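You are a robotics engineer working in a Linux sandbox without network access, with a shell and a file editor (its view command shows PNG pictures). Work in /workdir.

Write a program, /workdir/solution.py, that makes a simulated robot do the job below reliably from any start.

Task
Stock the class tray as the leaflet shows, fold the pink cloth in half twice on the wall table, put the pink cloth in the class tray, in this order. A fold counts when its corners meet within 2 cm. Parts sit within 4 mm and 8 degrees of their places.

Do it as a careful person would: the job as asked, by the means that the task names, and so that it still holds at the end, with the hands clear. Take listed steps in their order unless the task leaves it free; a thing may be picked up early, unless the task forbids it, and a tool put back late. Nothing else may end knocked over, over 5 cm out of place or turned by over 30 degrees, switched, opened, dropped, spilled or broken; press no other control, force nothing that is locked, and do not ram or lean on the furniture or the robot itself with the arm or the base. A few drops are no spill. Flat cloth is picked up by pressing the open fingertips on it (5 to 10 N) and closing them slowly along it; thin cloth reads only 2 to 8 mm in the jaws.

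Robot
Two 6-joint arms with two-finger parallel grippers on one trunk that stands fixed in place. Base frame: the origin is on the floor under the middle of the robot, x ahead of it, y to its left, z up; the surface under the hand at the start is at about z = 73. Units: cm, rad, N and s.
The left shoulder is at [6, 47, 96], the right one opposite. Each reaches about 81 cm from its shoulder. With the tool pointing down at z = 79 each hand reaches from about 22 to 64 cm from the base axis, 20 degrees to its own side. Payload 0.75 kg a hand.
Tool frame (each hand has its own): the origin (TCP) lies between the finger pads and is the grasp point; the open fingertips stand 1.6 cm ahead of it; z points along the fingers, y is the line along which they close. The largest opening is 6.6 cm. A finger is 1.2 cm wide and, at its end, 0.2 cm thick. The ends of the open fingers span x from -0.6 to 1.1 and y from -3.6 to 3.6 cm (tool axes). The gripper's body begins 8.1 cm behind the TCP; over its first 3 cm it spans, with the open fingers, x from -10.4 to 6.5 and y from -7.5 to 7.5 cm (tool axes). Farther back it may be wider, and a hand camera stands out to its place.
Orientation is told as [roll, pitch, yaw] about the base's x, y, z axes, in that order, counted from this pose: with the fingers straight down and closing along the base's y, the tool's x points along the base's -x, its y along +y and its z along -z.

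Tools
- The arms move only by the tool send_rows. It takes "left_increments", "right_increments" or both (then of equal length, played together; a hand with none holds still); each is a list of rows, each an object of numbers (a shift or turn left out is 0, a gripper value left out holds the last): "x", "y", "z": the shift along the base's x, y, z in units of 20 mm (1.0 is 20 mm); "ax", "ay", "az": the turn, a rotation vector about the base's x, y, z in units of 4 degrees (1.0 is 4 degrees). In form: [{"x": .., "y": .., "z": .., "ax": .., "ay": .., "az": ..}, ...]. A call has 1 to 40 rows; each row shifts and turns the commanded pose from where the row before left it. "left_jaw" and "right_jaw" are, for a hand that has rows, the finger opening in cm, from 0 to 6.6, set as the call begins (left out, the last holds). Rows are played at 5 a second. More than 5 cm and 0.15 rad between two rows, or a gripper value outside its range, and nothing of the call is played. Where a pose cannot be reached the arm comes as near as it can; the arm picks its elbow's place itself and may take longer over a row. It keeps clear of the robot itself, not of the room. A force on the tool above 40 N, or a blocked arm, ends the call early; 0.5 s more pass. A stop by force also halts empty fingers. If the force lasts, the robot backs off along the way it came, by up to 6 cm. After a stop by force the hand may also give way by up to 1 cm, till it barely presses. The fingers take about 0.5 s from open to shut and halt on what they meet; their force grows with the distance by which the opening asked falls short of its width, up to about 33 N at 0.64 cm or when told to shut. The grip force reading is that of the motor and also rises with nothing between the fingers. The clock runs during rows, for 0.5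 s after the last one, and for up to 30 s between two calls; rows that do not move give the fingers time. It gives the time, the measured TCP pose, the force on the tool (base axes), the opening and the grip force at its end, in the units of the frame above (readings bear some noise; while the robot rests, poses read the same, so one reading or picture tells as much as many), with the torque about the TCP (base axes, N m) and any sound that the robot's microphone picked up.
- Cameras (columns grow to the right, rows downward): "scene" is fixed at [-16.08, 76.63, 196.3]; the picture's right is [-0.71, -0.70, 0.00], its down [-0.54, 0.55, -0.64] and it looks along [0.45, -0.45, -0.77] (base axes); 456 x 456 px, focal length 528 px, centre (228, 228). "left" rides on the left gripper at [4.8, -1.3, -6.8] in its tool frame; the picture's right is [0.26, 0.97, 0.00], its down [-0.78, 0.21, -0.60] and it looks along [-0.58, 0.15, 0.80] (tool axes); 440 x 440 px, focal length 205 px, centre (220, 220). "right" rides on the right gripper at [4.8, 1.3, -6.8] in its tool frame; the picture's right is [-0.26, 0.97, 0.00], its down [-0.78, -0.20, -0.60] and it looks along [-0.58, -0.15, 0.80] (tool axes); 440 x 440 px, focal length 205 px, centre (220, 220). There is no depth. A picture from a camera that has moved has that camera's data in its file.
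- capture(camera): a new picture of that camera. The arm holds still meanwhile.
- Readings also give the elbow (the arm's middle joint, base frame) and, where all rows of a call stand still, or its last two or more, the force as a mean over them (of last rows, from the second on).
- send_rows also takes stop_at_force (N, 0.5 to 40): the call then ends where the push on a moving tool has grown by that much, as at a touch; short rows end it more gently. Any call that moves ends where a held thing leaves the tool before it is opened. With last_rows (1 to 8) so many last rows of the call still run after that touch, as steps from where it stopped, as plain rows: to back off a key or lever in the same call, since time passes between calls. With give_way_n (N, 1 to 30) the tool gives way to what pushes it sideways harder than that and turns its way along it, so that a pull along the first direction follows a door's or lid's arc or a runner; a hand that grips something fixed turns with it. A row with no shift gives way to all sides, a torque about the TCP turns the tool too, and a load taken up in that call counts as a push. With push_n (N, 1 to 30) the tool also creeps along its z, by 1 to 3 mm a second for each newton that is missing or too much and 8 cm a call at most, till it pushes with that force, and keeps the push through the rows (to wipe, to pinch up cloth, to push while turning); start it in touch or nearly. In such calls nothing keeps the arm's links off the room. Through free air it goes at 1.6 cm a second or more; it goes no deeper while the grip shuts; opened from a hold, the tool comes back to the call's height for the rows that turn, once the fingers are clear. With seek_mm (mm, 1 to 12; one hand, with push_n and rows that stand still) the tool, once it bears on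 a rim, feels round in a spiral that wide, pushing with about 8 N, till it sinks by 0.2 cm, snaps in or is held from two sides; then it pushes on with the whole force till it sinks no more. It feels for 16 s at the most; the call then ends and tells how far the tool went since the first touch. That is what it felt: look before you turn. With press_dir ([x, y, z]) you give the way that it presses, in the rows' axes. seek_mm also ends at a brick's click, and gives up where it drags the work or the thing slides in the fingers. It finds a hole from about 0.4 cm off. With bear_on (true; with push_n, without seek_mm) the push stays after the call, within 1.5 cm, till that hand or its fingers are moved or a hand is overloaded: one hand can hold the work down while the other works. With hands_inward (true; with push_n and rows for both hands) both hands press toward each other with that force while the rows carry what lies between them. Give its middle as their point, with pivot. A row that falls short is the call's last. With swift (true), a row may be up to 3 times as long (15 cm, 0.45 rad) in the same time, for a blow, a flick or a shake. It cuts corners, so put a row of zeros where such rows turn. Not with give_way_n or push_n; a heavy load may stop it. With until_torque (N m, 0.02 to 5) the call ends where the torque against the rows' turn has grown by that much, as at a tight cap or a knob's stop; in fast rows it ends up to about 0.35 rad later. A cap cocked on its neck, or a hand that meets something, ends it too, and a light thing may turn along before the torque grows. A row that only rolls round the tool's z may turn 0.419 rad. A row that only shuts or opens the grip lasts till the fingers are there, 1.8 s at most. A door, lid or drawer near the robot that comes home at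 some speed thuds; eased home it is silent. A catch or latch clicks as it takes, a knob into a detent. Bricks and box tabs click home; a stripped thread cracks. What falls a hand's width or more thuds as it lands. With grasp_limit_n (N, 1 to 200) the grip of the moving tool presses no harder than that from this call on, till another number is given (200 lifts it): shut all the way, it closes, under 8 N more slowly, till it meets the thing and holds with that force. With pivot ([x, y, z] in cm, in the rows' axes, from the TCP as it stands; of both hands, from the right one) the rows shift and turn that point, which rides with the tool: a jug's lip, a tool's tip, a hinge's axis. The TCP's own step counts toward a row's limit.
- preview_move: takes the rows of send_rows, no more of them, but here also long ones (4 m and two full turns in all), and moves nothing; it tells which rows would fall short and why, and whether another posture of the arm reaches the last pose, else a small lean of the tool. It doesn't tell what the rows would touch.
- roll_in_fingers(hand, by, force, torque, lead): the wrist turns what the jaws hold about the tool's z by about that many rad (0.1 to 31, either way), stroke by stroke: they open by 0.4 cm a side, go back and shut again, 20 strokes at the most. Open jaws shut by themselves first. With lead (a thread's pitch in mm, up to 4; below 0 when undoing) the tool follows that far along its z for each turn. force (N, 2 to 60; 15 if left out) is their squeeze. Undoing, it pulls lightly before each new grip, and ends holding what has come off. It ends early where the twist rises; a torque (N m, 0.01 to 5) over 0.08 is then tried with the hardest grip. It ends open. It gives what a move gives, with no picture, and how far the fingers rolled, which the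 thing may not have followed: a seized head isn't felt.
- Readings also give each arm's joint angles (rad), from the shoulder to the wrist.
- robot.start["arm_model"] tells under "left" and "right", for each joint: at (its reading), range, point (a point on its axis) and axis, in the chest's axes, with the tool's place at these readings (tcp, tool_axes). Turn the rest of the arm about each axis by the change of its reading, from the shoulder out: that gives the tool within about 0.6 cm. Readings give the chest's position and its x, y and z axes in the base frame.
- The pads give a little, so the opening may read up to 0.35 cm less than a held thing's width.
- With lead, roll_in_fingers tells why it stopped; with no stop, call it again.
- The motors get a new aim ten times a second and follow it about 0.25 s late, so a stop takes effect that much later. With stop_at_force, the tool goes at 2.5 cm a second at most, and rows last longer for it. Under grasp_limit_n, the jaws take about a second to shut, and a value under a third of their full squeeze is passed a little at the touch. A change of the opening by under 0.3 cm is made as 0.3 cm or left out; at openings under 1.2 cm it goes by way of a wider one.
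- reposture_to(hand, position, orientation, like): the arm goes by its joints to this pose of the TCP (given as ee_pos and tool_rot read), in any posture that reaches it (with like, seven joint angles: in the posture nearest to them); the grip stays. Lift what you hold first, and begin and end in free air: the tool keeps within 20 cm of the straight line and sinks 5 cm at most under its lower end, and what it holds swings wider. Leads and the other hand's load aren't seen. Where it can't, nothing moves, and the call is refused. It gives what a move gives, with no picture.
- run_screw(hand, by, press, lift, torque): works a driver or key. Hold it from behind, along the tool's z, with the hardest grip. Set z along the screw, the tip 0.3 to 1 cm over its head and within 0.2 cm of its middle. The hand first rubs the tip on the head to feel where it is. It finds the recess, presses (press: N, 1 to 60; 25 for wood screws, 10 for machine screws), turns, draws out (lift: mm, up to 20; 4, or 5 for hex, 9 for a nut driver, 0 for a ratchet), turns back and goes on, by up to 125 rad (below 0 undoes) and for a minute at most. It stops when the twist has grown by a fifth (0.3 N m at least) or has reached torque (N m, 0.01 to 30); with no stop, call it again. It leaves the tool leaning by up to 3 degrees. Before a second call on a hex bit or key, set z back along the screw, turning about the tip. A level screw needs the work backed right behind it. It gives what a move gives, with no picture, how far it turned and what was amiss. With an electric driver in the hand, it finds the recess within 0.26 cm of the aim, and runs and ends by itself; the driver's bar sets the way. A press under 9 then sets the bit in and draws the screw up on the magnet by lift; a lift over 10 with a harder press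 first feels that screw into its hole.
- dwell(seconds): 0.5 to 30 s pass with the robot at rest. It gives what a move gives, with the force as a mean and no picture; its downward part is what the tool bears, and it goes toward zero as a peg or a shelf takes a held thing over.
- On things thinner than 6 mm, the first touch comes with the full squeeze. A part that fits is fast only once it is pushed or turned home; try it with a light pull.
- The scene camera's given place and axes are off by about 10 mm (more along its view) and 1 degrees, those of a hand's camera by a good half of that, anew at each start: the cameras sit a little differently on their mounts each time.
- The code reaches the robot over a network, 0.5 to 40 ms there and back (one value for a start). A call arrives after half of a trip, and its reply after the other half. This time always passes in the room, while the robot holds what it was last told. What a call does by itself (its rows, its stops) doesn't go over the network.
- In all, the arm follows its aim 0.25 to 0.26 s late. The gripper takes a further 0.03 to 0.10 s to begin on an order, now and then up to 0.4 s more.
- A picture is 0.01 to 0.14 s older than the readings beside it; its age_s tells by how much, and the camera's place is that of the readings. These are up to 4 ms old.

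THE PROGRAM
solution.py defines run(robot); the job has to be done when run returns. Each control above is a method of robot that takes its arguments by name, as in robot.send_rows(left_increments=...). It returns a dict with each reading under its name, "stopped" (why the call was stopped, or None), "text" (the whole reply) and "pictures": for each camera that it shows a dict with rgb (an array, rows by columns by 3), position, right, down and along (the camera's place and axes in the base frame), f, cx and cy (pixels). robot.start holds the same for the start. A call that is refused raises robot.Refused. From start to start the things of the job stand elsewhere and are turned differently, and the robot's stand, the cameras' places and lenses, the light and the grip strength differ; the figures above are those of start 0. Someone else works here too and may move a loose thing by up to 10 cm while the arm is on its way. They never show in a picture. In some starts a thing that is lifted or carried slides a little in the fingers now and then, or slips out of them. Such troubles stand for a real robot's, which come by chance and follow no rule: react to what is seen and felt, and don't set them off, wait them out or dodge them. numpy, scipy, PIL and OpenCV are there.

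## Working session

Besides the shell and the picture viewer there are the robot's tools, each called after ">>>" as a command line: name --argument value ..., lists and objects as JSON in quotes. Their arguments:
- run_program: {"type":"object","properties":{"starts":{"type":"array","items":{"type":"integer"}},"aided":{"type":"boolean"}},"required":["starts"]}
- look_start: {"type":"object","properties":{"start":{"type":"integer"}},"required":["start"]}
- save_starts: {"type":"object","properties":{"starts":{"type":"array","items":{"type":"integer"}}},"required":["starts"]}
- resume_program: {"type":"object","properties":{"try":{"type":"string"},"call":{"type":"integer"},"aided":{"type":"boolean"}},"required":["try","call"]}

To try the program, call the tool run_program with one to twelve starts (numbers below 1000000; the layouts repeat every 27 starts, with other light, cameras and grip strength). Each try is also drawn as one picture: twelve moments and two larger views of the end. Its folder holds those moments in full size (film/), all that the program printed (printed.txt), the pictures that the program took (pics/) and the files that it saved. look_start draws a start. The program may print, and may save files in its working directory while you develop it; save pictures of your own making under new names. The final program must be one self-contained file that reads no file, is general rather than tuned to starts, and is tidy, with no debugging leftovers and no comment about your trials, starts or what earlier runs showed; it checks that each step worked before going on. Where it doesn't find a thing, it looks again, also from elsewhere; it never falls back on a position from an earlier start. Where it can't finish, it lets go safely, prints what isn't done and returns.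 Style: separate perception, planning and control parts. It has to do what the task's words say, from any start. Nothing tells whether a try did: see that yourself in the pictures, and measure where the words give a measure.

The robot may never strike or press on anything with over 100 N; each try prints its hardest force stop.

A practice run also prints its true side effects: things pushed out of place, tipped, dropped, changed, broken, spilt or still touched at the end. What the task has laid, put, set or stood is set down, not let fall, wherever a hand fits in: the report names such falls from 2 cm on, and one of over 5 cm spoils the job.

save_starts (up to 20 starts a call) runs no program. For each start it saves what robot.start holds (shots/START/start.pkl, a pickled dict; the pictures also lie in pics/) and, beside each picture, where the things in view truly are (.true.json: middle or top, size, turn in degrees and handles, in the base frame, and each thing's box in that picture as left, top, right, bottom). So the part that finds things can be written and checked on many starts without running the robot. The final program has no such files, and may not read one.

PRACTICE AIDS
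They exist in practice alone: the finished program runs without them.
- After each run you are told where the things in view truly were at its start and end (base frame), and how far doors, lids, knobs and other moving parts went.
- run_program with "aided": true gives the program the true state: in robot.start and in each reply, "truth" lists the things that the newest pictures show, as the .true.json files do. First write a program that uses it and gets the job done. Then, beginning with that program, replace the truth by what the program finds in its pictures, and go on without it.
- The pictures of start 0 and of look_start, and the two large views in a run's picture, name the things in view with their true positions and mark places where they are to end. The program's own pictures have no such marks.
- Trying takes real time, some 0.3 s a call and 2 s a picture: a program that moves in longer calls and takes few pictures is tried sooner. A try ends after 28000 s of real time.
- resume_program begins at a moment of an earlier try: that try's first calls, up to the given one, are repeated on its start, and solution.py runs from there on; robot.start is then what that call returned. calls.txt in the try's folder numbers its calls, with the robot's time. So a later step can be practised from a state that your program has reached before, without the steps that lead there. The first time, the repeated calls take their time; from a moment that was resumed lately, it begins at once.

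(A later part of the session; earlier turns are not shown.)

View /workdir/v/m.png

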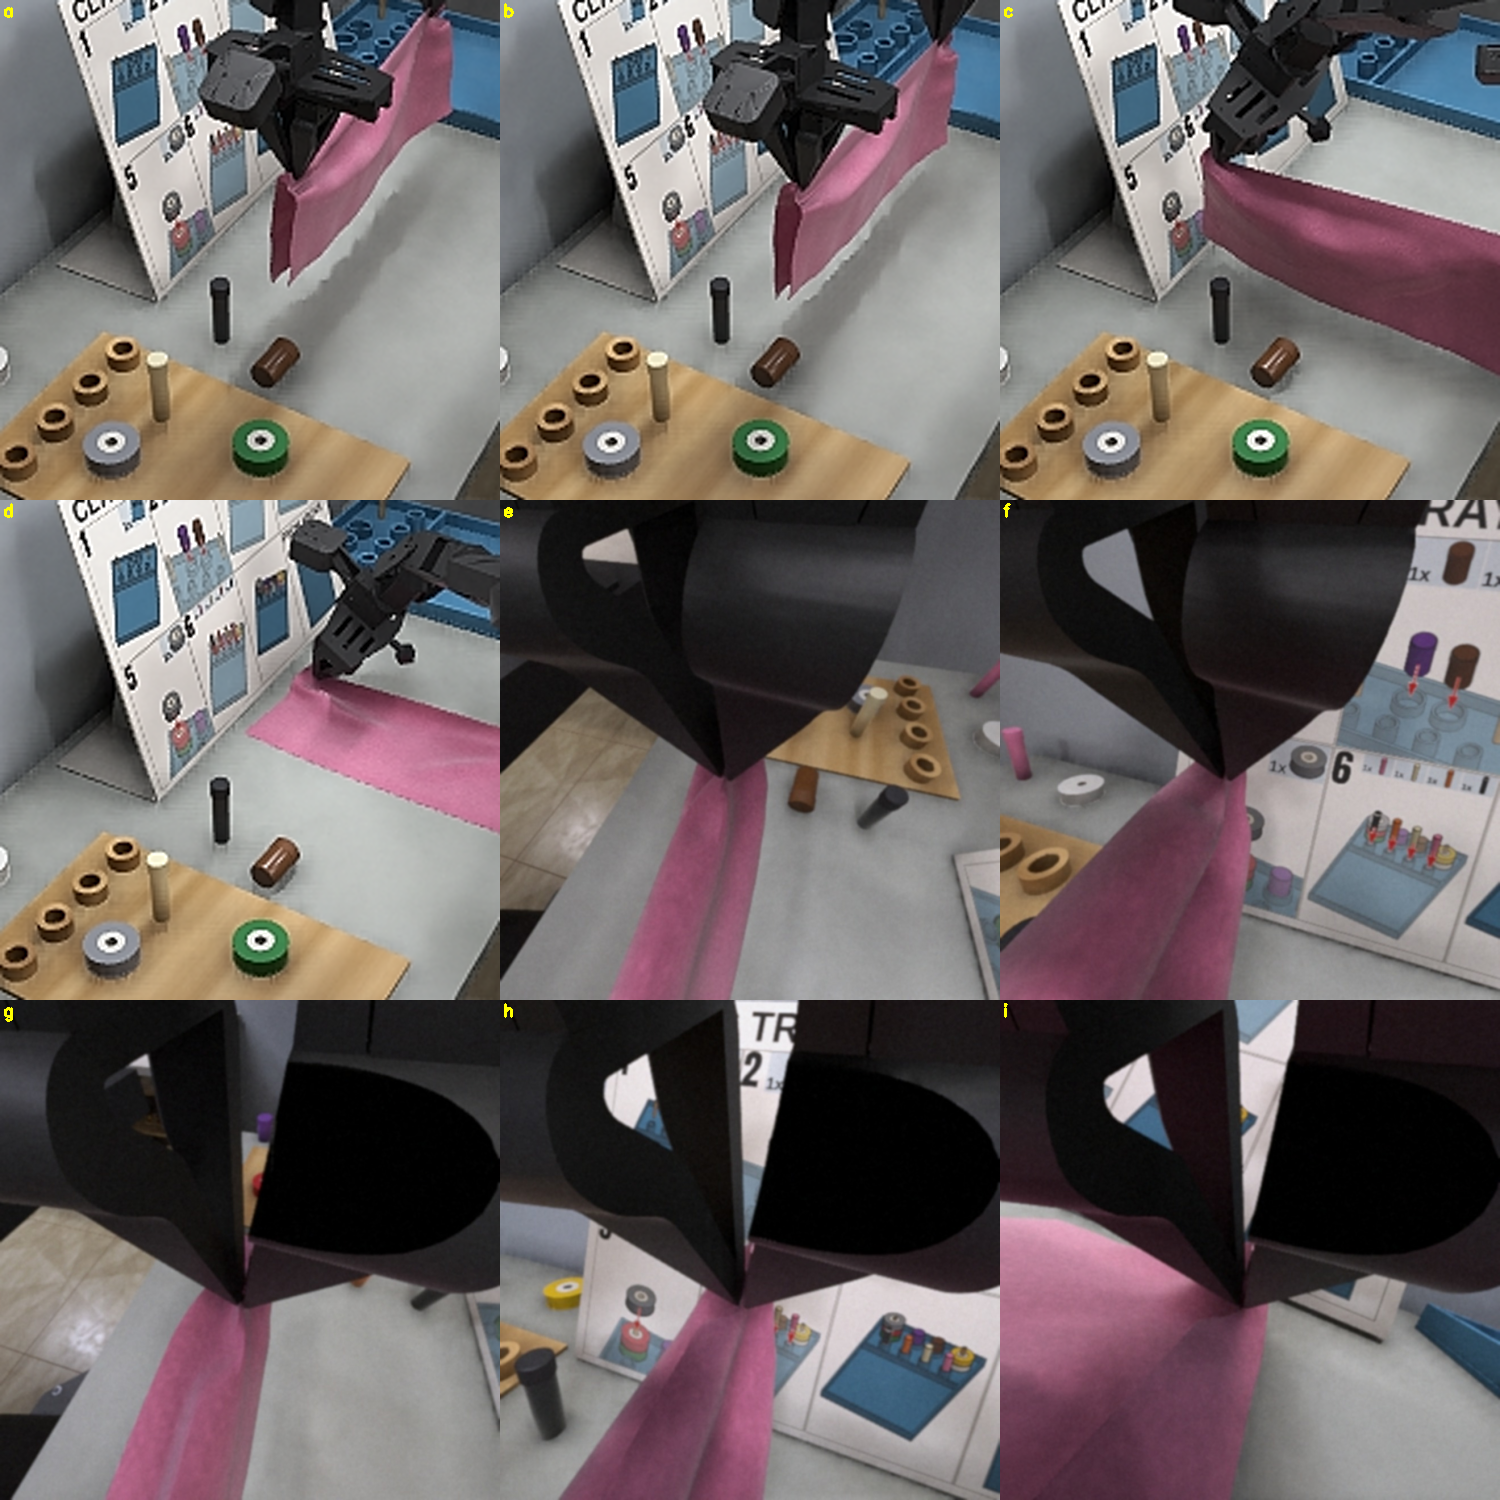

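```bash
cd /workdir && wc -l src/*.py exp/*.py && cat exp/s2.py && cat exp/dbg.py
```

```text
   218 src/a_head.py
   167 src/b_view.py
   161 src/c_cloth.py
   316 src/d_parts.py
   201 src/e_room.py
   246 src/h_plan.py
   160 src/i_fold.py
   245 src/m_arm.py
   166 src/p_job.py
   258 src/q_stock.py
   259 src/r_fold.py
    45 exp/cl.py
    42 exp/cl2.py
    26 exp/collect.py
    13 exp/collect2.py
    61 exp/common.py
    77 exp/dbg.py
    35 exp/f1.py
    59 exp/fold1.py
    89 exp/fold2.py
    62 exp/fold3.py
    24 exp/fold4.py
    58 exp/fold5.py
    53 exp/fold6.py
    59 exp/fold7.py
    57 exp/h.py
    15 exp/j1.py
     7 exp/j2.py
    32 exp/p1.py
    35 exp/p10.py
    18 exp/p11.py
    57 exp/p12.py
    28 exp/p13.py
    30 exp/p14.py
    34 exp/p15.py
    11 exp/p16.py
    10 exp/p17.py
    39 exp/p18.py
    40 exp/p19.py
    20 exp/p2.py
    36 exp/p20.py
    36 exp/p20_good.py
    36 exp/p3.py
    66 exp/p4.py
    30 exp/p5.py
    25 exp/p6.py
    47 exp/p7.py
    27 exp/p8.py
    16 exp/p9.py
     7 exp/s1.py
    14 exp/s2.py
    13 exp/t1.py
     6 exp/t2.py
    21 exp/t3.py
    14 exp/t4.py
     9 exp/x1.py
  3936 total
def go(robot):
    no=int(os.getcwd().split('start')[-1])
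    st=Station(robot);st.get_to_know_room();G['room']=r=st.room
    say('room',robot.n,r.low,r.tray and r.tray.fit,len(r.parts),np.degrees(st.left.offsets),np.degrees(st.right.offsets))
    S=Stocker(st);F=Folder(st);P=leaflet_parts()
    F.clear_front_strip()
    if no<270:
        for p in P:
            try: S.stock(p);say('DONE',p,robot.n,robot.t,tcloth())
            except Trouble as t: say('FAILED',p,t);return
    c=F.fold();say('DONE fold',robot.n)
    keep(st,F,c)
    F.stow(c);say('DONE stow',robot.n)
    st.let_go()
import pickle,os,time
np.set_printoptions(precision=2,suppress=True,linewidth=170)
OUT=open('out.txt','w');G={}
def say(*a): print(*[f'{x:.2f}' if isinstance(x,float) else x for x in a],file=OUT,flush=True)
class Rec:
    def __init__(s,robot): s.r=robot; s.start=robot.start; s.Refused=robot.Refused; s.truth=robot.start.get('truth'); s.n=0; G['r']=s; s.t=0
    def __getattr__(s,name):
        def call(**k):
            if s.n>G.get('limit',900): raise RuntimeError('call limit')
            r=getattr(s.r,name)(**k); s.n+=1
            if name=='capture': s.truth=r.get('truth')
            else:
                s.t=r.get('t',s.t)
                if r.get('stopped'): say('STOP',s.n,r['stopped'][:200])
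            return r
        return call
_look=Arm.look
def look(s):
    G['v']=v=_look(s);G['im']=None;return v
Arm.look=look
def canvas():
    if G.get('im') is None: G['im']=cv2.resize(np.clip(G['v'].rgb,0,255).astype(np.uint8)[...,::-1],None,fx=2,fy=2,interpolation=cv2.INTER_CUBIC)
    return G['im']
def dots(pts,col):
    v=G['v'];u=v.project(pts);im=canvas()
    for p in u[v.sees(u)]: cv2.circle(im,tuple(np.round((p*2+.5)*4).astype(int).tolist()),5,col,-1,cv2.LINE_AA,2)
    cv2.imwrite(f"d{G['r'].n:04d}.jpg",im[::-1,::-1],[cv2.IMWRITE_JPEG_QUALITY,92])
def truth(name): return [t for t in G['r'].truth or [] if name in t['name']]
def dbg(arm,tag,part,*more):
    v=G['v'];G['part']=part
    pickle.dump(dict(rgb=v.rgb.astype(np.float16),cam=(v.camera.p,v.camera.R),tool=(v.tool.p,v.tool.R),free=v.free,f=v.f,part=part and (part.colour,part.centre,part.axis),tag=tag,truth=G['r'].truth),open(f"v{G['r'].n:04d}.pkl",'wb'))
    if part is None: return dots(np.array([[0,0,300.]]),(0,0,0))
    dots(part_outline(part,v.camera.p)[0],(0,255,0))
    t=G['t']=min(truth(part.kind.name),key=lambda t:norm(t['centre']-part.centre),default=None)
    say(' ',G['r'].n,tag,part.centre,f'fit {part.fit:.2f}',*more,*(('t-e',t['centre']-part.centre,t['tilt']) if t else ()))
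def dbgtray(arm,tray):
    dots(tray.pose(tray.edges(tray.pose.local(G['v'].camera.p),G['room'].stocked)[0]),(0,0,255))
    T=[t for t in truth('class tray') if 'centre' in t]
    if T and G.get('t'):
        P=Pose([*T[0]['centre'][:2],73],rot_z(radians(T[0]['yaw']+90)))
        say('    REL',G['part'].kind.name,P.local(G['t']['centre'])-tray.pose.local(G['part'].centre),T[0]['centre'][:2],T[0]['yaw'],f'{tray.fit:.2f}')
def desc(m):
    if m.pose is None: return 'NONE'
    z=m.pose.R[:,2];return f"cost {m.cost:.1f} lean {degrees(acos(-z[2])):.0f} az {degrees(bearing(z)):.0f} open {m.opening:.1f}"
def run(robot):
    robot=Rec(robot);t0=time.time()
    try: go(robot)
    except Exception:
        import traceback;say(traceback.format_exc()[-700:])
    say('end',robot.n,robot.t,time.time()-t0,time.process_time())
def own():
    t=truth('cloth');return np.array(t[0]['own_corners']) if t else None
def fm(c): return ' | '.join(' '.join(f'{v:.1f}' for v in p) for p in c)+f" spread {norm(c[:,None]-c,axis=2).max():.1f}"
def tcloth(): return None if own() is None else fm(own())
def dbgcloth(tag,c):
    ok=~np.isnan(c).any(1);dots(np.vstack([edge_points([G['v']])[0],[[0,0,300.]]]),(255,0,0))
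    if ok.sum()>1: dots(np.vstack([np.linspace(a,b,30) for a,b in zip(c[ok],np.roll(c[ok],1,0))]),(0,255,0))
    say(' ',G['r'].n,tag,c[:,:2].ravel(),'T',tcloth())
def shot(tag,arm,O,goal=None):
    arm.look();dbg(None,tag,None);c=own();say('P',G['r'].n,tag,'' if c is None else fm(c-O),arm.width,'tip',arm.pose(TIP)-O,*(('miss',arm.pose.p-goal.p) if goal else ()))

def keep(st,*more):
    r=st.robot
    st.robot=st.left.robot=st.right.robot=None
    import types,sys
    m=sys.modules.setdefault(Station.__module__,types.ModuleType(Station.__module__));m.__dict__.update({k:v for k,v in globals().items() if isinstance(v,type)})
    pickle.dump((st,more),open(f'state{r.n}.pkl','wb'));say('KEPT',r.n)
    st.robot=st.left.robot=st.right.robot=r
def restore(robot,src,again=False):
    import glob,types,sys
    m=sys.modules.setdefault(Station.__module__,types.ModuleType(Station.__module__));m.__dict__.update({k:v for k,v in globals().items() if isinstance(v,type)})
    no=os.getcwd().split('start')[-1];f=sorted(glob.glob(f'/workdir/runs/{src}_start{no}/state*.pkl'))[-1]
    st,more=pickle.load(open(f,'rb'));st.robot=st.left.robot=st.right.robot=robot;robot.n=int(f.split('state')[-1][:-4]);G['room']=st.room
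    if again:
        robot.n=0
        for a in st.arms: a.take(robot.start);a.guess_aim(0.5)
    return st,*more
```

```bash
cd /workdir && cat src/i_fold.py src/r_fold.py
```

```text
# ======================================================================================
# Planning: the cloth
# ======================================================================================

AHEAD, LEFT = np.eye(3)[:2]
PINCH_INSET, PINCH_OPENING = 2.2, 3.2  # how far inside its edge the cloth is pinched, and how much goes into the jaws
OVERHANG, CREASE_Y, PACKET_END = 2.2, 4.0, 53.0
FLAP = np.array([2.2, 3.1, -1.2])  # where the open corner comes to lie, from the left fingertips that let it go
CREASE_TILT, EDGE_TILT, SCOOP_TILT = 40, 50, 52
SCOOP_DEPTH, SPINE_BITE = 2.2, 3.1  # how far a finger slides under the packet on the table, and once it has risen


def tip_pose(kinematics, point, axes, toward=None, tip=TIP):
    """The fingertips at a point, leaning as far as the arm needs: toward the given way, else away from the shoulder."""
    toward = heading(bearing(point - kinematics.shoulder)) if toward is None else toward
    for lean in np.radians(np.arange(70)):
        leaning = rot(np.cross(toward, UP) * lean) @ axes
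        pose = Pose(point - leaning @ tip, leaning)
        if kinematics.wrist_range(pose) < 59.0 and kinematics.inverse(pose)[1] < 1.17:
            break
    return pose


def keyed(keys, count):
    """So many steps along straight lines through the keys, the first key left out."""
    shares = np.linspace(0, len(keys) - 1, count + 1)[1:]
    return np.array([np.interp(shares, np.arange(len(keys)), column) for column in np.transpose(keys)]).T


def eased(count):
    return (1 - np.cos(np.linspace(0, pi, count))) / 2


def plan_slide(kinematics, room, near_edge):
    """For each hand, where to press on the cloth and how to slide it, so that its near edge comes to this x."""
    slides = []
    for arm, near, far in zip(kinematics, room.cloth[[3, 0]], room.cloth[[2, 1]]):
        shift, inward = (near_edge - near[0]) * AHEAD, 3.0 * arm.sign * LEFT
        leading, trailing = (far, near) if near_edge > room.cloth[[3, 0], 0].mean() else (near, far)
        for back in np.arange(3.5, 12):
            point = leading + back * unit(trailing - leading) + inward
            farthest = point + np.maximum(shift, 0)
            ends = [tip_pose(arm, farthest, rot_y(-lean) @ tool_axes(bearing(farthest - arm.shoulder))) for lean in np.radians([0, 10, 20])]
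            ends = [end for end in ends if clearance(end, 0.0, room.fixtures()) > 1.5]
            if ends and ends[0].R[2, 2] < -0.85:
                break
        slides.append((ends[0].shifted(point - farthest), shift - 0.2 * inward))
    return slides


def plan_pinches(kinematics, corners):
    """Both hands on the line that halves the cloth, closing across it, their cameras to the right."""
    ends = (corners[2] + corners[3]) / 2, (corners[0] + corners[1]) / 2
    along = unit(ends[1] - ends[0])
    return [tip_pose(arm, end + PINCH_INSET * inward, tool_axes(bearing(-along)), inward)
            for arm, end, inward in zip(kinematics, ends, (along, -along))]


def holding_pose(kinematics, point, tilt, roll=0.0, opening=0.0, azimuth=83):
    """The fingers slanting toward the other hand, the lower fingertip at the point; a roll turns what they hold over, away from the robot."""
    side = kinematics.sign
    axes = tool_axes(side * radians(azimuth), radians(tilt), -side * radians(90 + roll))
    return tip_pose(kinematics, point, axes, tip=TIP - [0, side * opening / 2, 0])


def plan_first_fold(kinematics, pinches, hang, table_front):
    """Three pairs of paths: lift the cloth until it hangs double, turn it by a quarter, and lay it down to the right.

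    The strip then runs away from the robot, and its near end sticks out over the table's edge.
    """
    tips = [pinch(TIP) for pinch in pinches]
    middle, span, sweep = np.mean(tips, 0), norm(tips[0] - tips[1]) / 2 + 0.35, 7.5 + (hang - 2.8) / 0.9
    end = np.array([table_front - OVERHANG + PINCH_INSET + span, CREASE_Y, CLOTH_Z])
    lifted, top = middle + (hang + 3) * UP - 2 * LEFT, end + sweep * LEFT + (hang + 2) * UP

    def poses(centre, turned, laid):
        half = span * heading((1 - turned) * bearing(tips[0] - tips[1]))
        axes = [pinch.toward(Pose(pinch.p, last), turned).R for pinch, last in zip(pinches, (tool_axes(0, radians(33)), tool_axes(0)))]
        return (tip_pose(kinematics[0], centre + half, axes[0]),
                tip_pose(kinematics[1], centre - half, rot(AHEAD * radians(CREASE_TILT) * laid) @ axes[1]))

    stages = ([poses(middle + s * (lifted - middle), 0, 0) for s in np.linspace(0.4, 1, 8)],
              [poses(lifted + s * (top - lifted), s, 0) for s in np.r_[eased(28), np.ones(5)]],
              [poses(end + (1 - s) * sweep * LEFT + np.interp(s * sweep, [0, 1.5, 7.5, sweep], [hang + 0.6, hang - 0.7, hang - 1.5, 1.3]) * UP, 1, s)
               for s in np.linspace(0, 1, 25)])
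    return [list(zip(*stage)) for stage in stages]


def plan_edge_scoops(kinematics, edge):
    """Ways for the left hand to reach under cloth that sticks out over the table's edge, each farther from the robot's body than the last."""
    places = np.array([[-1.9, 6, 6], [-2.0, 4, 1], [-1.9, 2.5, -2.2], [-1.7, -0.3, -2.5], [-1.6, -1.7, -2.5]])
    return [[holding_pose(kinematics, edge + place + inward * AHEAD, 43, 0, 6.0, azimuth) for place in places]
            for inward, azimuth in ((0, 83), (0.2, 88), (0.3, 94), (0.5, 100))]


class SecondFold:
    """Paths for two hands that hold the strip's near corners and turn them over like a page.

    A key is the place of the left fingertips, their tilt, the hands' roll, and the angle by which the held end has turned.
    """

    def __init__(self, kinematics, tips, stagger):
        self.kinematics, self.start = kinematics, tips[0]
        self.apart = np.array([stagger, tips[1][1] - tips[0][1] + 0.3, 0])

    def paths(self, keys, count, yaw=0.0):
        pairs = []
        for (*point, tilt, roll, turned), share in zip(keyed(keys, count), np.linspace(0, 1, count)):
            apart = rot_z(yaw * share) @ rot_y(radians(turned)) @ self.apart
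            pairs.append((holding_pose(self.kinematics[0], np.array(point), tilt, roll),
                          holding_pose(self.kinematics[1], point + apart, CREASE_TILT, min(roll, 145))))
        return list(zip(*pairs))

    def key(self, x, height, *angles):
        return (x, self.start[1], TABLE_Z + height, *angles)

    def lift(self, far_end):
        """Lifting the held end draws the far one to the packet's place; then the hands pass over the line of the fold."""
        x, half, height = self.start[0], (far_end - self.start[0] - PINCH_INSET) / 2, far_end - PACKET_END + 5.8
        fold, top = PACKET_END - half - PINCH_INSET, self.key(x, height, 45, 55, 60)
        up = self.paths([(*self.start, EDGE_TILT, 0, 0), self.key(x + 0.3, 0.5 * height, 46, 30, 35), top], 16)
        over = self.paths([top, self.key(fold, half + 0.6, 42, 90, 90), self.key(fold + 0.38 * half, 0.88 * half, 42, 105, 110),
                           self.key(fold + 0.62 * half, 0.6 * half, 42, 120, 130)], 24)
        return up, over

    def close(self, here, corner, yaw):
        goal = corner - rot_z(yaw) @ FLAP
        between = 0.25 * here + 0.75 * goal + 0.8 * UP
        return self.paths([(*here, 42, 120, 130), (*between, 46, 160, 160), (*goal, EDGE_TILT, 180, 180)], 16, yaw)


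def scooping_pose(kinematics, point, azimuth, tilt, opening=0.0):
    """The right hand with its fingers slanting toward the azimuth, the lower fingertip at the point; the wrist stays near its middle."""
    side = 1 if azimuth < pi / 4 else -1
    return tip_pose(kinematics, point, tool_axes(azimuth, radians(tilt), side * pi / 2), tip=TIP + [0, side * opening / 2, 0])


def plan_scoop(kinematics, corners):
    """The point of the packet's spine to take and the azimuth to come from, as near the middle and as square as the arm's reach allows."""
    for step in range(8):
        spine = (corners[0] + corners[3]) / 2 + 0.3 * step * unit(corners[0] - corners[3])
        azimuth = radians(12 + 2.5 * step)
        pose = scooping_pose(kinematics, spine + SCOOP_DEPTH * heading(azimuth), azimuth, SCOOP_TILT, 6.6)
        if pose.R[2, 2] < 0.001 - cos(radians(SCOOP_TILT)) and kinematics.inverse(pose)[1] < 1.15:
            break
    return spine, azimuth


def plan_stowing(kinematics, tray, grip, azimuth, hang):
    """Two paths for the right hand: lift the packet by its spine and turn it, then trail it over the tray's left rim and lay it down."""
    across = wrap(2 * bearing(tray.pose.R[:, 0])) / 2 + pi / 2
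    middle = tray.pose([tray.COMPARTMENT, 0, tray.FLOOR])
    lift = [scooping_pose(kinematics, grip + ahead * heading(azimuth) + z * UP, azimuth, tilt)
            for ahead, z, tilt in ((1, 4, 45), (3, 10, 35), (5, hang + 4, 20))]
    lay = [scooping_pose(kinematics, middle + v * heading(across) + z * UP, across - 0.6 * azimuth, tilt)
           for v, z, tilt in ((19, hang + 3.5, 15), (14, hang - 0.5, 25), (8, 0.62 * hang, 35), (1, 0.4 * hang, 43),
                              (-3.4, 3.2, 46), (-5.8, 1.7, 46), (-6.1, 1.0, 46))]
    return lift + lay[:1], lay[1:]


# ======================================================================================
# The job: the cloth
# ======================================================================================

STRIP_LOOKS = [(17, 22, 92, 0, 5, 0), (6, 22, 90, 0, 0, 0)]


class Folder:
    """Shifts the cloth, folds it twice and lays it in the tray."""

    def __init__(self, station):
        self.station, self.room = station, station.room
        self.left, self.right = self.arms = station.arms
        self.kinematics = [arm.kinematics for arm in self.arms]
        self.size = cloth_size(self.room.cloth)
        self.hang = (self.size[0] - PINCH_OPENING) / 2 + 0.3

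    def touch_down(self, poses, opening, force):
        """Bring both hands down on the cloth until they press on it."""
        for arm, pose in zip(self.arms, poses):
            self.station.travel(arm, pose.shifted(-7 * arm.kinematics.sign * LEFT), jaw=opening)
        glide(self.arms, [pose.shifted(3 * UP) for pose in poses], 2.5)
        glide(self.arms, [pose.shifted(1.0 * UP) for pose in poses], 0.7)
        for arm, pose in 2 * list(zip(self.arms, poses)):
            miss = (pose(TIP) - arm.pose(TIP)) * [1, 1, 0]
            if norm(miss) > 0.2:
                arm.nudge(TIP, arm.pose(TIP) + miss)
        glide(self.arms, [pose.shifted(0.4 * UP) for pose in poses], 0.2)
        glide(self.arms, [pose.shifted(-0.2 * UP) for pose in poses], 0.2)
        press({arm: [{}] * 4 for arm in self.arms}, force)

    def lift_off(self, height):
        glide(self.arms, [arm.pose.shifted(height * UP) for arm in self.arms], 1.0)

    def slide(self, near_edge):
        poses, shifts = zip(*plan_slide(self.kinematics, self.room, near_edge))
        self.touch_down(poses, 0.0, 4)
        say('  pressed', [(a.pose.p - p.p, a.force[2].item()) for a, p in zip(self.arms, poses)], shifts)  #D
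        press({arm: [dict(zip("xyz", (shift / ROW_SHIFT / 8).tolist()))] * 8 + [{}] for arm, shift in zip(self.arms, shifts)}, 4)
        say('  slid', [(a.pose.p - p.p, a.force[2].item()) for a, p in zip(self.arms, poses)])  #D
        self.lift_off(4)
        self.station.look_for_cloth()

    def clear_front_strip(self):
        """Slide the open cloth back until a spool has room in front of it."""
        for _ in range(3):
            say('strip', *bare_spot(self.room), tcloth())  #D
            if bare_spot(self.room)[1] > 5.8:
                return
            self.slide(self.room.low[0] + 6.8)

    def draw_near(self):
        """Slide the open cloth forward where the hands could not pinch it with upright fingers."""
        self.station.look_for_cloth()
        for _ in range(2):
            leaning = any(pose.R[2, 2] > -0.997 for pose in plan_pinches(self.kinematics, self.room.cloth))
            if leaning and self.room.cloth[[0, 3], 0].mean() > self.room.low[0] + 2:
                self.slide(self.room.low[0] + 0.7)

    def aim_pinches(self):
        """Each hand looks from above its own end of the cloth, so that its camera's errors are its own."""
        corners = self.room.cloth.copy()
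        for arm, pose, own_end in zip(self.arms, plan_pinches(self.kinematics, corners), ([2, 3], [0, 1])):
            self.station.travel(arm, pose.shifted(15 * UP), jaw=6.6)
            seen = find_cloth([arm.look()])
            dbgcloth('aim', seen - corners)  #D
            if abs(seen - corners)[own_end].max() < 1.5:
                corners[own_end] = seen[own_end]
        return plan_pinches(self.kinematics, corners)

    @staticmethod
    def holds_cloth(arm):
        return 0.05 < arm.width < 1.0

    @staticmethod
    def shut(arm):
        """Grip cloth; a bunch that keeps the fingers apart gets a chance to settle."""
        arm.jaws(0.0, 3)
        for _ in range(2):
            if arm.width > 0.55:
                say('  JAM', arm.width)  #D
                arm.jaws(1.8, 3)
                arm.jaws(0.0, 5)

    def pinch(self):
        """Pinch up both ends of the line that halves the cloth; gives the hands' poses there."""
        for _ in range(4):
            self.draw_near()
            poses = self.aim_pinches()
            c0 = own()  #D
            self.touch_down(poses, PINCH_OPENING, 10)
            level_fingertips(self.arms, 10)
            press({arm: [{}] * 10 for arm in self.arms}, 10, jaw=0.0, grasp_limit_n=7.5)
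            play({arm: [{}] * 3 for arm in self.arms}, 0.0, grasp_limit_n=200)
            say('  grab', [(a.pose.p - p.p, a.width, round(degrees(acos(-p.R[2, 2])))) for a, p in zip(self.arms, poses)])  #D
            self.right.look(); dbg(None, '', None); say('P pinch', PINCH_OPENING, None if c0 is None else (own() - c0)[[0, 3, 1, 2], 0])  #D
            self.lift_off(3)
            glide(self.arms, [pose.shifted(5 * UP) for pose in poses], 1.0)
            self.right.look(); c0 = own(); say('P tent', [a.width for a in self.arms], None if c0 is None else np.array([2 * (c0[i, 0].mean() - a.pose(TIP)[0]) for a, i in zip(self.arms, ([0, 3], [1, 2]))]))  #D
            if all(map(self.holds_cloth, self.arms)):
                return poses
            say('TROUBLE pinch')  #D
            glide(self.arms, [pose.shifted(1.0 * UP) for pose in poses], 1.0)
            play({arm: [{}] * 4 for arm in self.arms}, 6.6)
            self.lift_off(6)
        raise Trouble("the cloth could not be pinched up")

    def lead(self, paths):
        done = move_together(self.arms, paths)
        say('  led', [(a.pose.p - p[-1].p, a.width) for a, p in zip(self.arms, paths)])  #D
        if not done or not all(map(self.holds_cloth, self.arms)):
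            raise Trouble("the cloth slipped out of the fingers")

    @staticmethod
    def withdraw(arm, opening, shift):
        """Open the fingers and draw them out of the cloth."""
        arm.jaws(opening, 3)
        arm.move(arm.pose.shifted(shift), step=1.0)
        arm.move(arm.pose.shifted(8 * UP), step=2.0)

    def look_at_strip(self, places):
        front = self.room.low[0]
        views = []
        for place in places:
            self.station.go(self.left, look_pose(self.left, front + place[0], *place[1:]), jaw=6.6)
            views.append(self.left.look())
        dbgcloth('strip', find_cloth(views))  #D
        return find_cloth(views)

    def first_fold(self):
        """Halve the cloth and draw its near end over the table's edge; the right hand keeps its hold. Gives the strip's corners."""
        front = self.room.low[0]
        for paths in plan_first_fold(self.kinematics, self.pinch(), self.hang, front):
            self.lead(paths)
            shot('f1', self.left, (self.left.pose(TIP) + self.right.pose(TIP)) / 2)  #D
        self.withdraw(self.left, 2.5, -3 * self.left.pose.R[:, 2])
        corners = self.look_at_strip(STRIP_LOOKS)
        for _ in range(3):
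            missing = corners[3, 0] - (front - OVERHANG - 0.2)
            say('  missing', missing)  #D
            if not missing > 0.25:
                break
            self.right.move(self.right.pose.shifted(-min(1.2 * missing, 2.0) * AHEAD), step=0.5)
            corners = self.look_at_strip(STRIP_LOOKS[::-1])
        return corners

    def take_open_corner(self, corners):
        """Reach under the open corner where it sticks out over the table's edge, and grip both layers."""
        arm = self.left
        edge = np.array([self.room.low[0], corners[3, 1] - 0.6, TABLE_Z])
        scoops = plan_edge_scoops(arm.kinematics, edge)
        self.station.go(arm, scoops[0][0], jaw=6.0)
        ways = next(filter(arm.can_follow, scoops), scoops[-1])
        say('  scoop', scoops.index(ways))  #D
        arm.move(*ways[:3], step=1.2)
        arm.move(*ways[3:], step=0.8)
        shot('under', arm, edge, ways[4])  #D
        arm.move(holding_pose(arm.kinematics, edge + [-1.5, -2.0, -0.6], 46, 0, 6.0),
                 holding_pose(arm.kinematics, edge + [-1.2, -2.4, 0.4], EDGE_TILT, 0, 6.0),
                 holding_pose(arm.kinematics, edge + [-0.4, -2.7, 0.4], EDGE_TILT, 0, 6.0), step=0.5)
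        for opening, rise in ((3.6, 0.5), (1.6, 0.8), (0.0, 1.0)):
            arm.move(holding_pose(arm.kinematics, edge + [-0.4, -2.7, rise], EDGE_TILT, 0, opening), step=1.0, jaw=opening)
        self.shut(arm)
        shot('shut', arm, edge)  #D
        if not self.holds_cloth(arm):
            raise Trouble("the left hand could not take the cloth's corners")

    def second_fold(self, strip):
        """Gives the middle of the packet."""
        self.take_open_corner(strip)
        tips = [arm.pose(TIP) for arm in self.arms]
        plan = SecondFold(self.kinematics, tips, 1.2)
        for paths in plan.lift(strip[2, 0]):
            self.lead(paths)
        view, corner = self.left.look(), np.array([PACKET_END, strip[2, 1] + 2.0, CLOTH_Z])
        seen, end = open_corner(view, corner), find_cloth([view], self.left.pose(TIP)[0] + 2.5)
        dbgcloth('free end', np.array([seen, end[1], end[2]]))  #D
        corner = corner if np.isnan(seen).any() else seen
        yaw = np.clip(np.nan_to_num(bearing(corner - end[1]) - pi / 2), -0.15, 0.15)
        self.lead(plan.close(self.left.pose(TIP), corner, yaw))
        seen = open_corner(self.left.look(), corner)
        miss = (seen - rot_z(yaw) @ FLAP - self.left.pose(TIP)) * [1, 1, 0]
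        dbgcloth('corner', np.array([seen, miss]))  #D
        if 0.3 < norm(miss) < 2.5:
            glide(self.arms, [arm.pose.shifted(miss) for arm in self.arms], 0.4)
        shot('closed', self.left, corner)  #D
        self.withdraw(self.right, 2.0, [0, -3.5, 1.5])
        self.station.go(self.right, self.right.pose.shifted(-12 * LEFT))
        self.withdraw(self.left, 1.5, [0, 4.0, 1.5])
        shot('done', self.left, corner)  #D
        return corner - [self.size[1] / 4, self.size[0] / 4, 0]

    def find_packet(self, near):
        """The corners of the twice folded cloth, which should lie near this point."""
        views = []
        for pose in looks_round(self.right.kinematics, self.room, near):
            self.station.travel(self.right, pose, jaw=6.6)
            views.append(self.right.look())
            corners = find_cloth(views)
            dbgcloth('packet', corners)  #D
            if len(views) > 1 and not np.isnan(corners).any():
                return corners
        raise Trouble("the folded cloth is nowhere to be seen")

    def fold(self):
        """Gives the corners of the packet."""
        corners = self.find_packet(self.second_fold(self.first_fold()))
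        say('packet size', cloth_size(corners) - self.size[::-1] / 2)  #D
        if abs(cloth_size(corners) - self.size[::-1] / 2).max() > 2.5:
            raise Trouble("the second fold did not come out even")
        return corners

    def work_upper_finger(self, point, azimuth, tilt, openings):
        """Open or shut the right hand while its lower finger stays where it is."""
        for opening in openings:
            self.right.move(scooping_pose(self.right.kinematics, point, azimuth, tilt, opening), step=1.0, jaw=opening)

    def scoop(self, corners):
        """Slip a finger under the packet's spine and grip it; gives the place and the azimuth of the grip."""
        arm = self.right
        spine, azimuth = plan_scoop(arm.kinematics, corners)
        before, under = (scooping_pose(arm.kinematics, spine + u * heading(azimuth), azimuth, SCOOP_TILT, 6.6) for u in (-1.5, SCOOP_DEPTH))
        say('  clear', degrees(azimuth), clearance(before, 6.6, self.room.fixtures()), arm.kinematics.inverse(before))  #D
        self.station.travel(arm, before, jaw=6.6)
        arm.move(before.shifted(2.5 * UP), step=2.0)
        arm.move(before, step=1.0)
        say('  low', arm.pose.p - before.p, arm.force)  #D
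        arm.move(under, step=0.6)
        say('  under', arm.pose.p - under.p, arm.force); shot('under', arm, spine)  #D
        grip = spine + SPINE_BITE * heading(azimuth)
        for opening, rise in ((6.6, 0.7), (4.5, 1.1), (2.5, 1.45), (1.2, 1.7), (0.0, 1.7)):
            self.work_upper_finger(grip + rise * UP, azimuth, SCOOP_TILT, [opening])
        self.shut(arm)
        shot('spine', arm, spine)  #D
        return grip, azimuth

    def stow(self, corners):
        arm, tray = self.right, self.room.tray
        for _ in range(3):
            grip, azimuth = self.scoop(corners)
            if self.holds_cloth(arm):
                break
            self.withdraw(arm, 3.0, 0.5 * UP - 3.5 * heading(azimuth))
            corners = self.find_packet(corners.mean(0))
        else:
            raise Trouble("the folded cloth could not be picked up")
        for path in plan_stowing(arm.kinematics, tray, grip, azimuth, cloth_size(corners)[0] - SPINE_BITE):
            if not arm.move(*path, step=1.2) or not self.holds_cloth(arm):
                raise Trouble("the cloth slipped out of the fingers")
            shot('stow', arm, tray.pose([tray.COMPARTMENT, 0, 0]))  #D
        azimuth = bearing(path[-1].R[:, 2])
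        self.work_upper_finger(path[-1](TIP), azimuth, 46, (1.5, 3.0))
        arm.move(arm.pose.shifted(2.5 * UP - 3.5 * heading(azimuth)), step=1.0)
        corners = self.find_packet(tray.pose([tray.COMPARTMENT, 0, 0]))
        say('stowed', tray.pose.local(corners)[:, :2].ravel(), tcloth())  #D
        if not tray.contains(corners):
            raise Trouble("the cloth does not lie wholly in the tray's big compartment")
```

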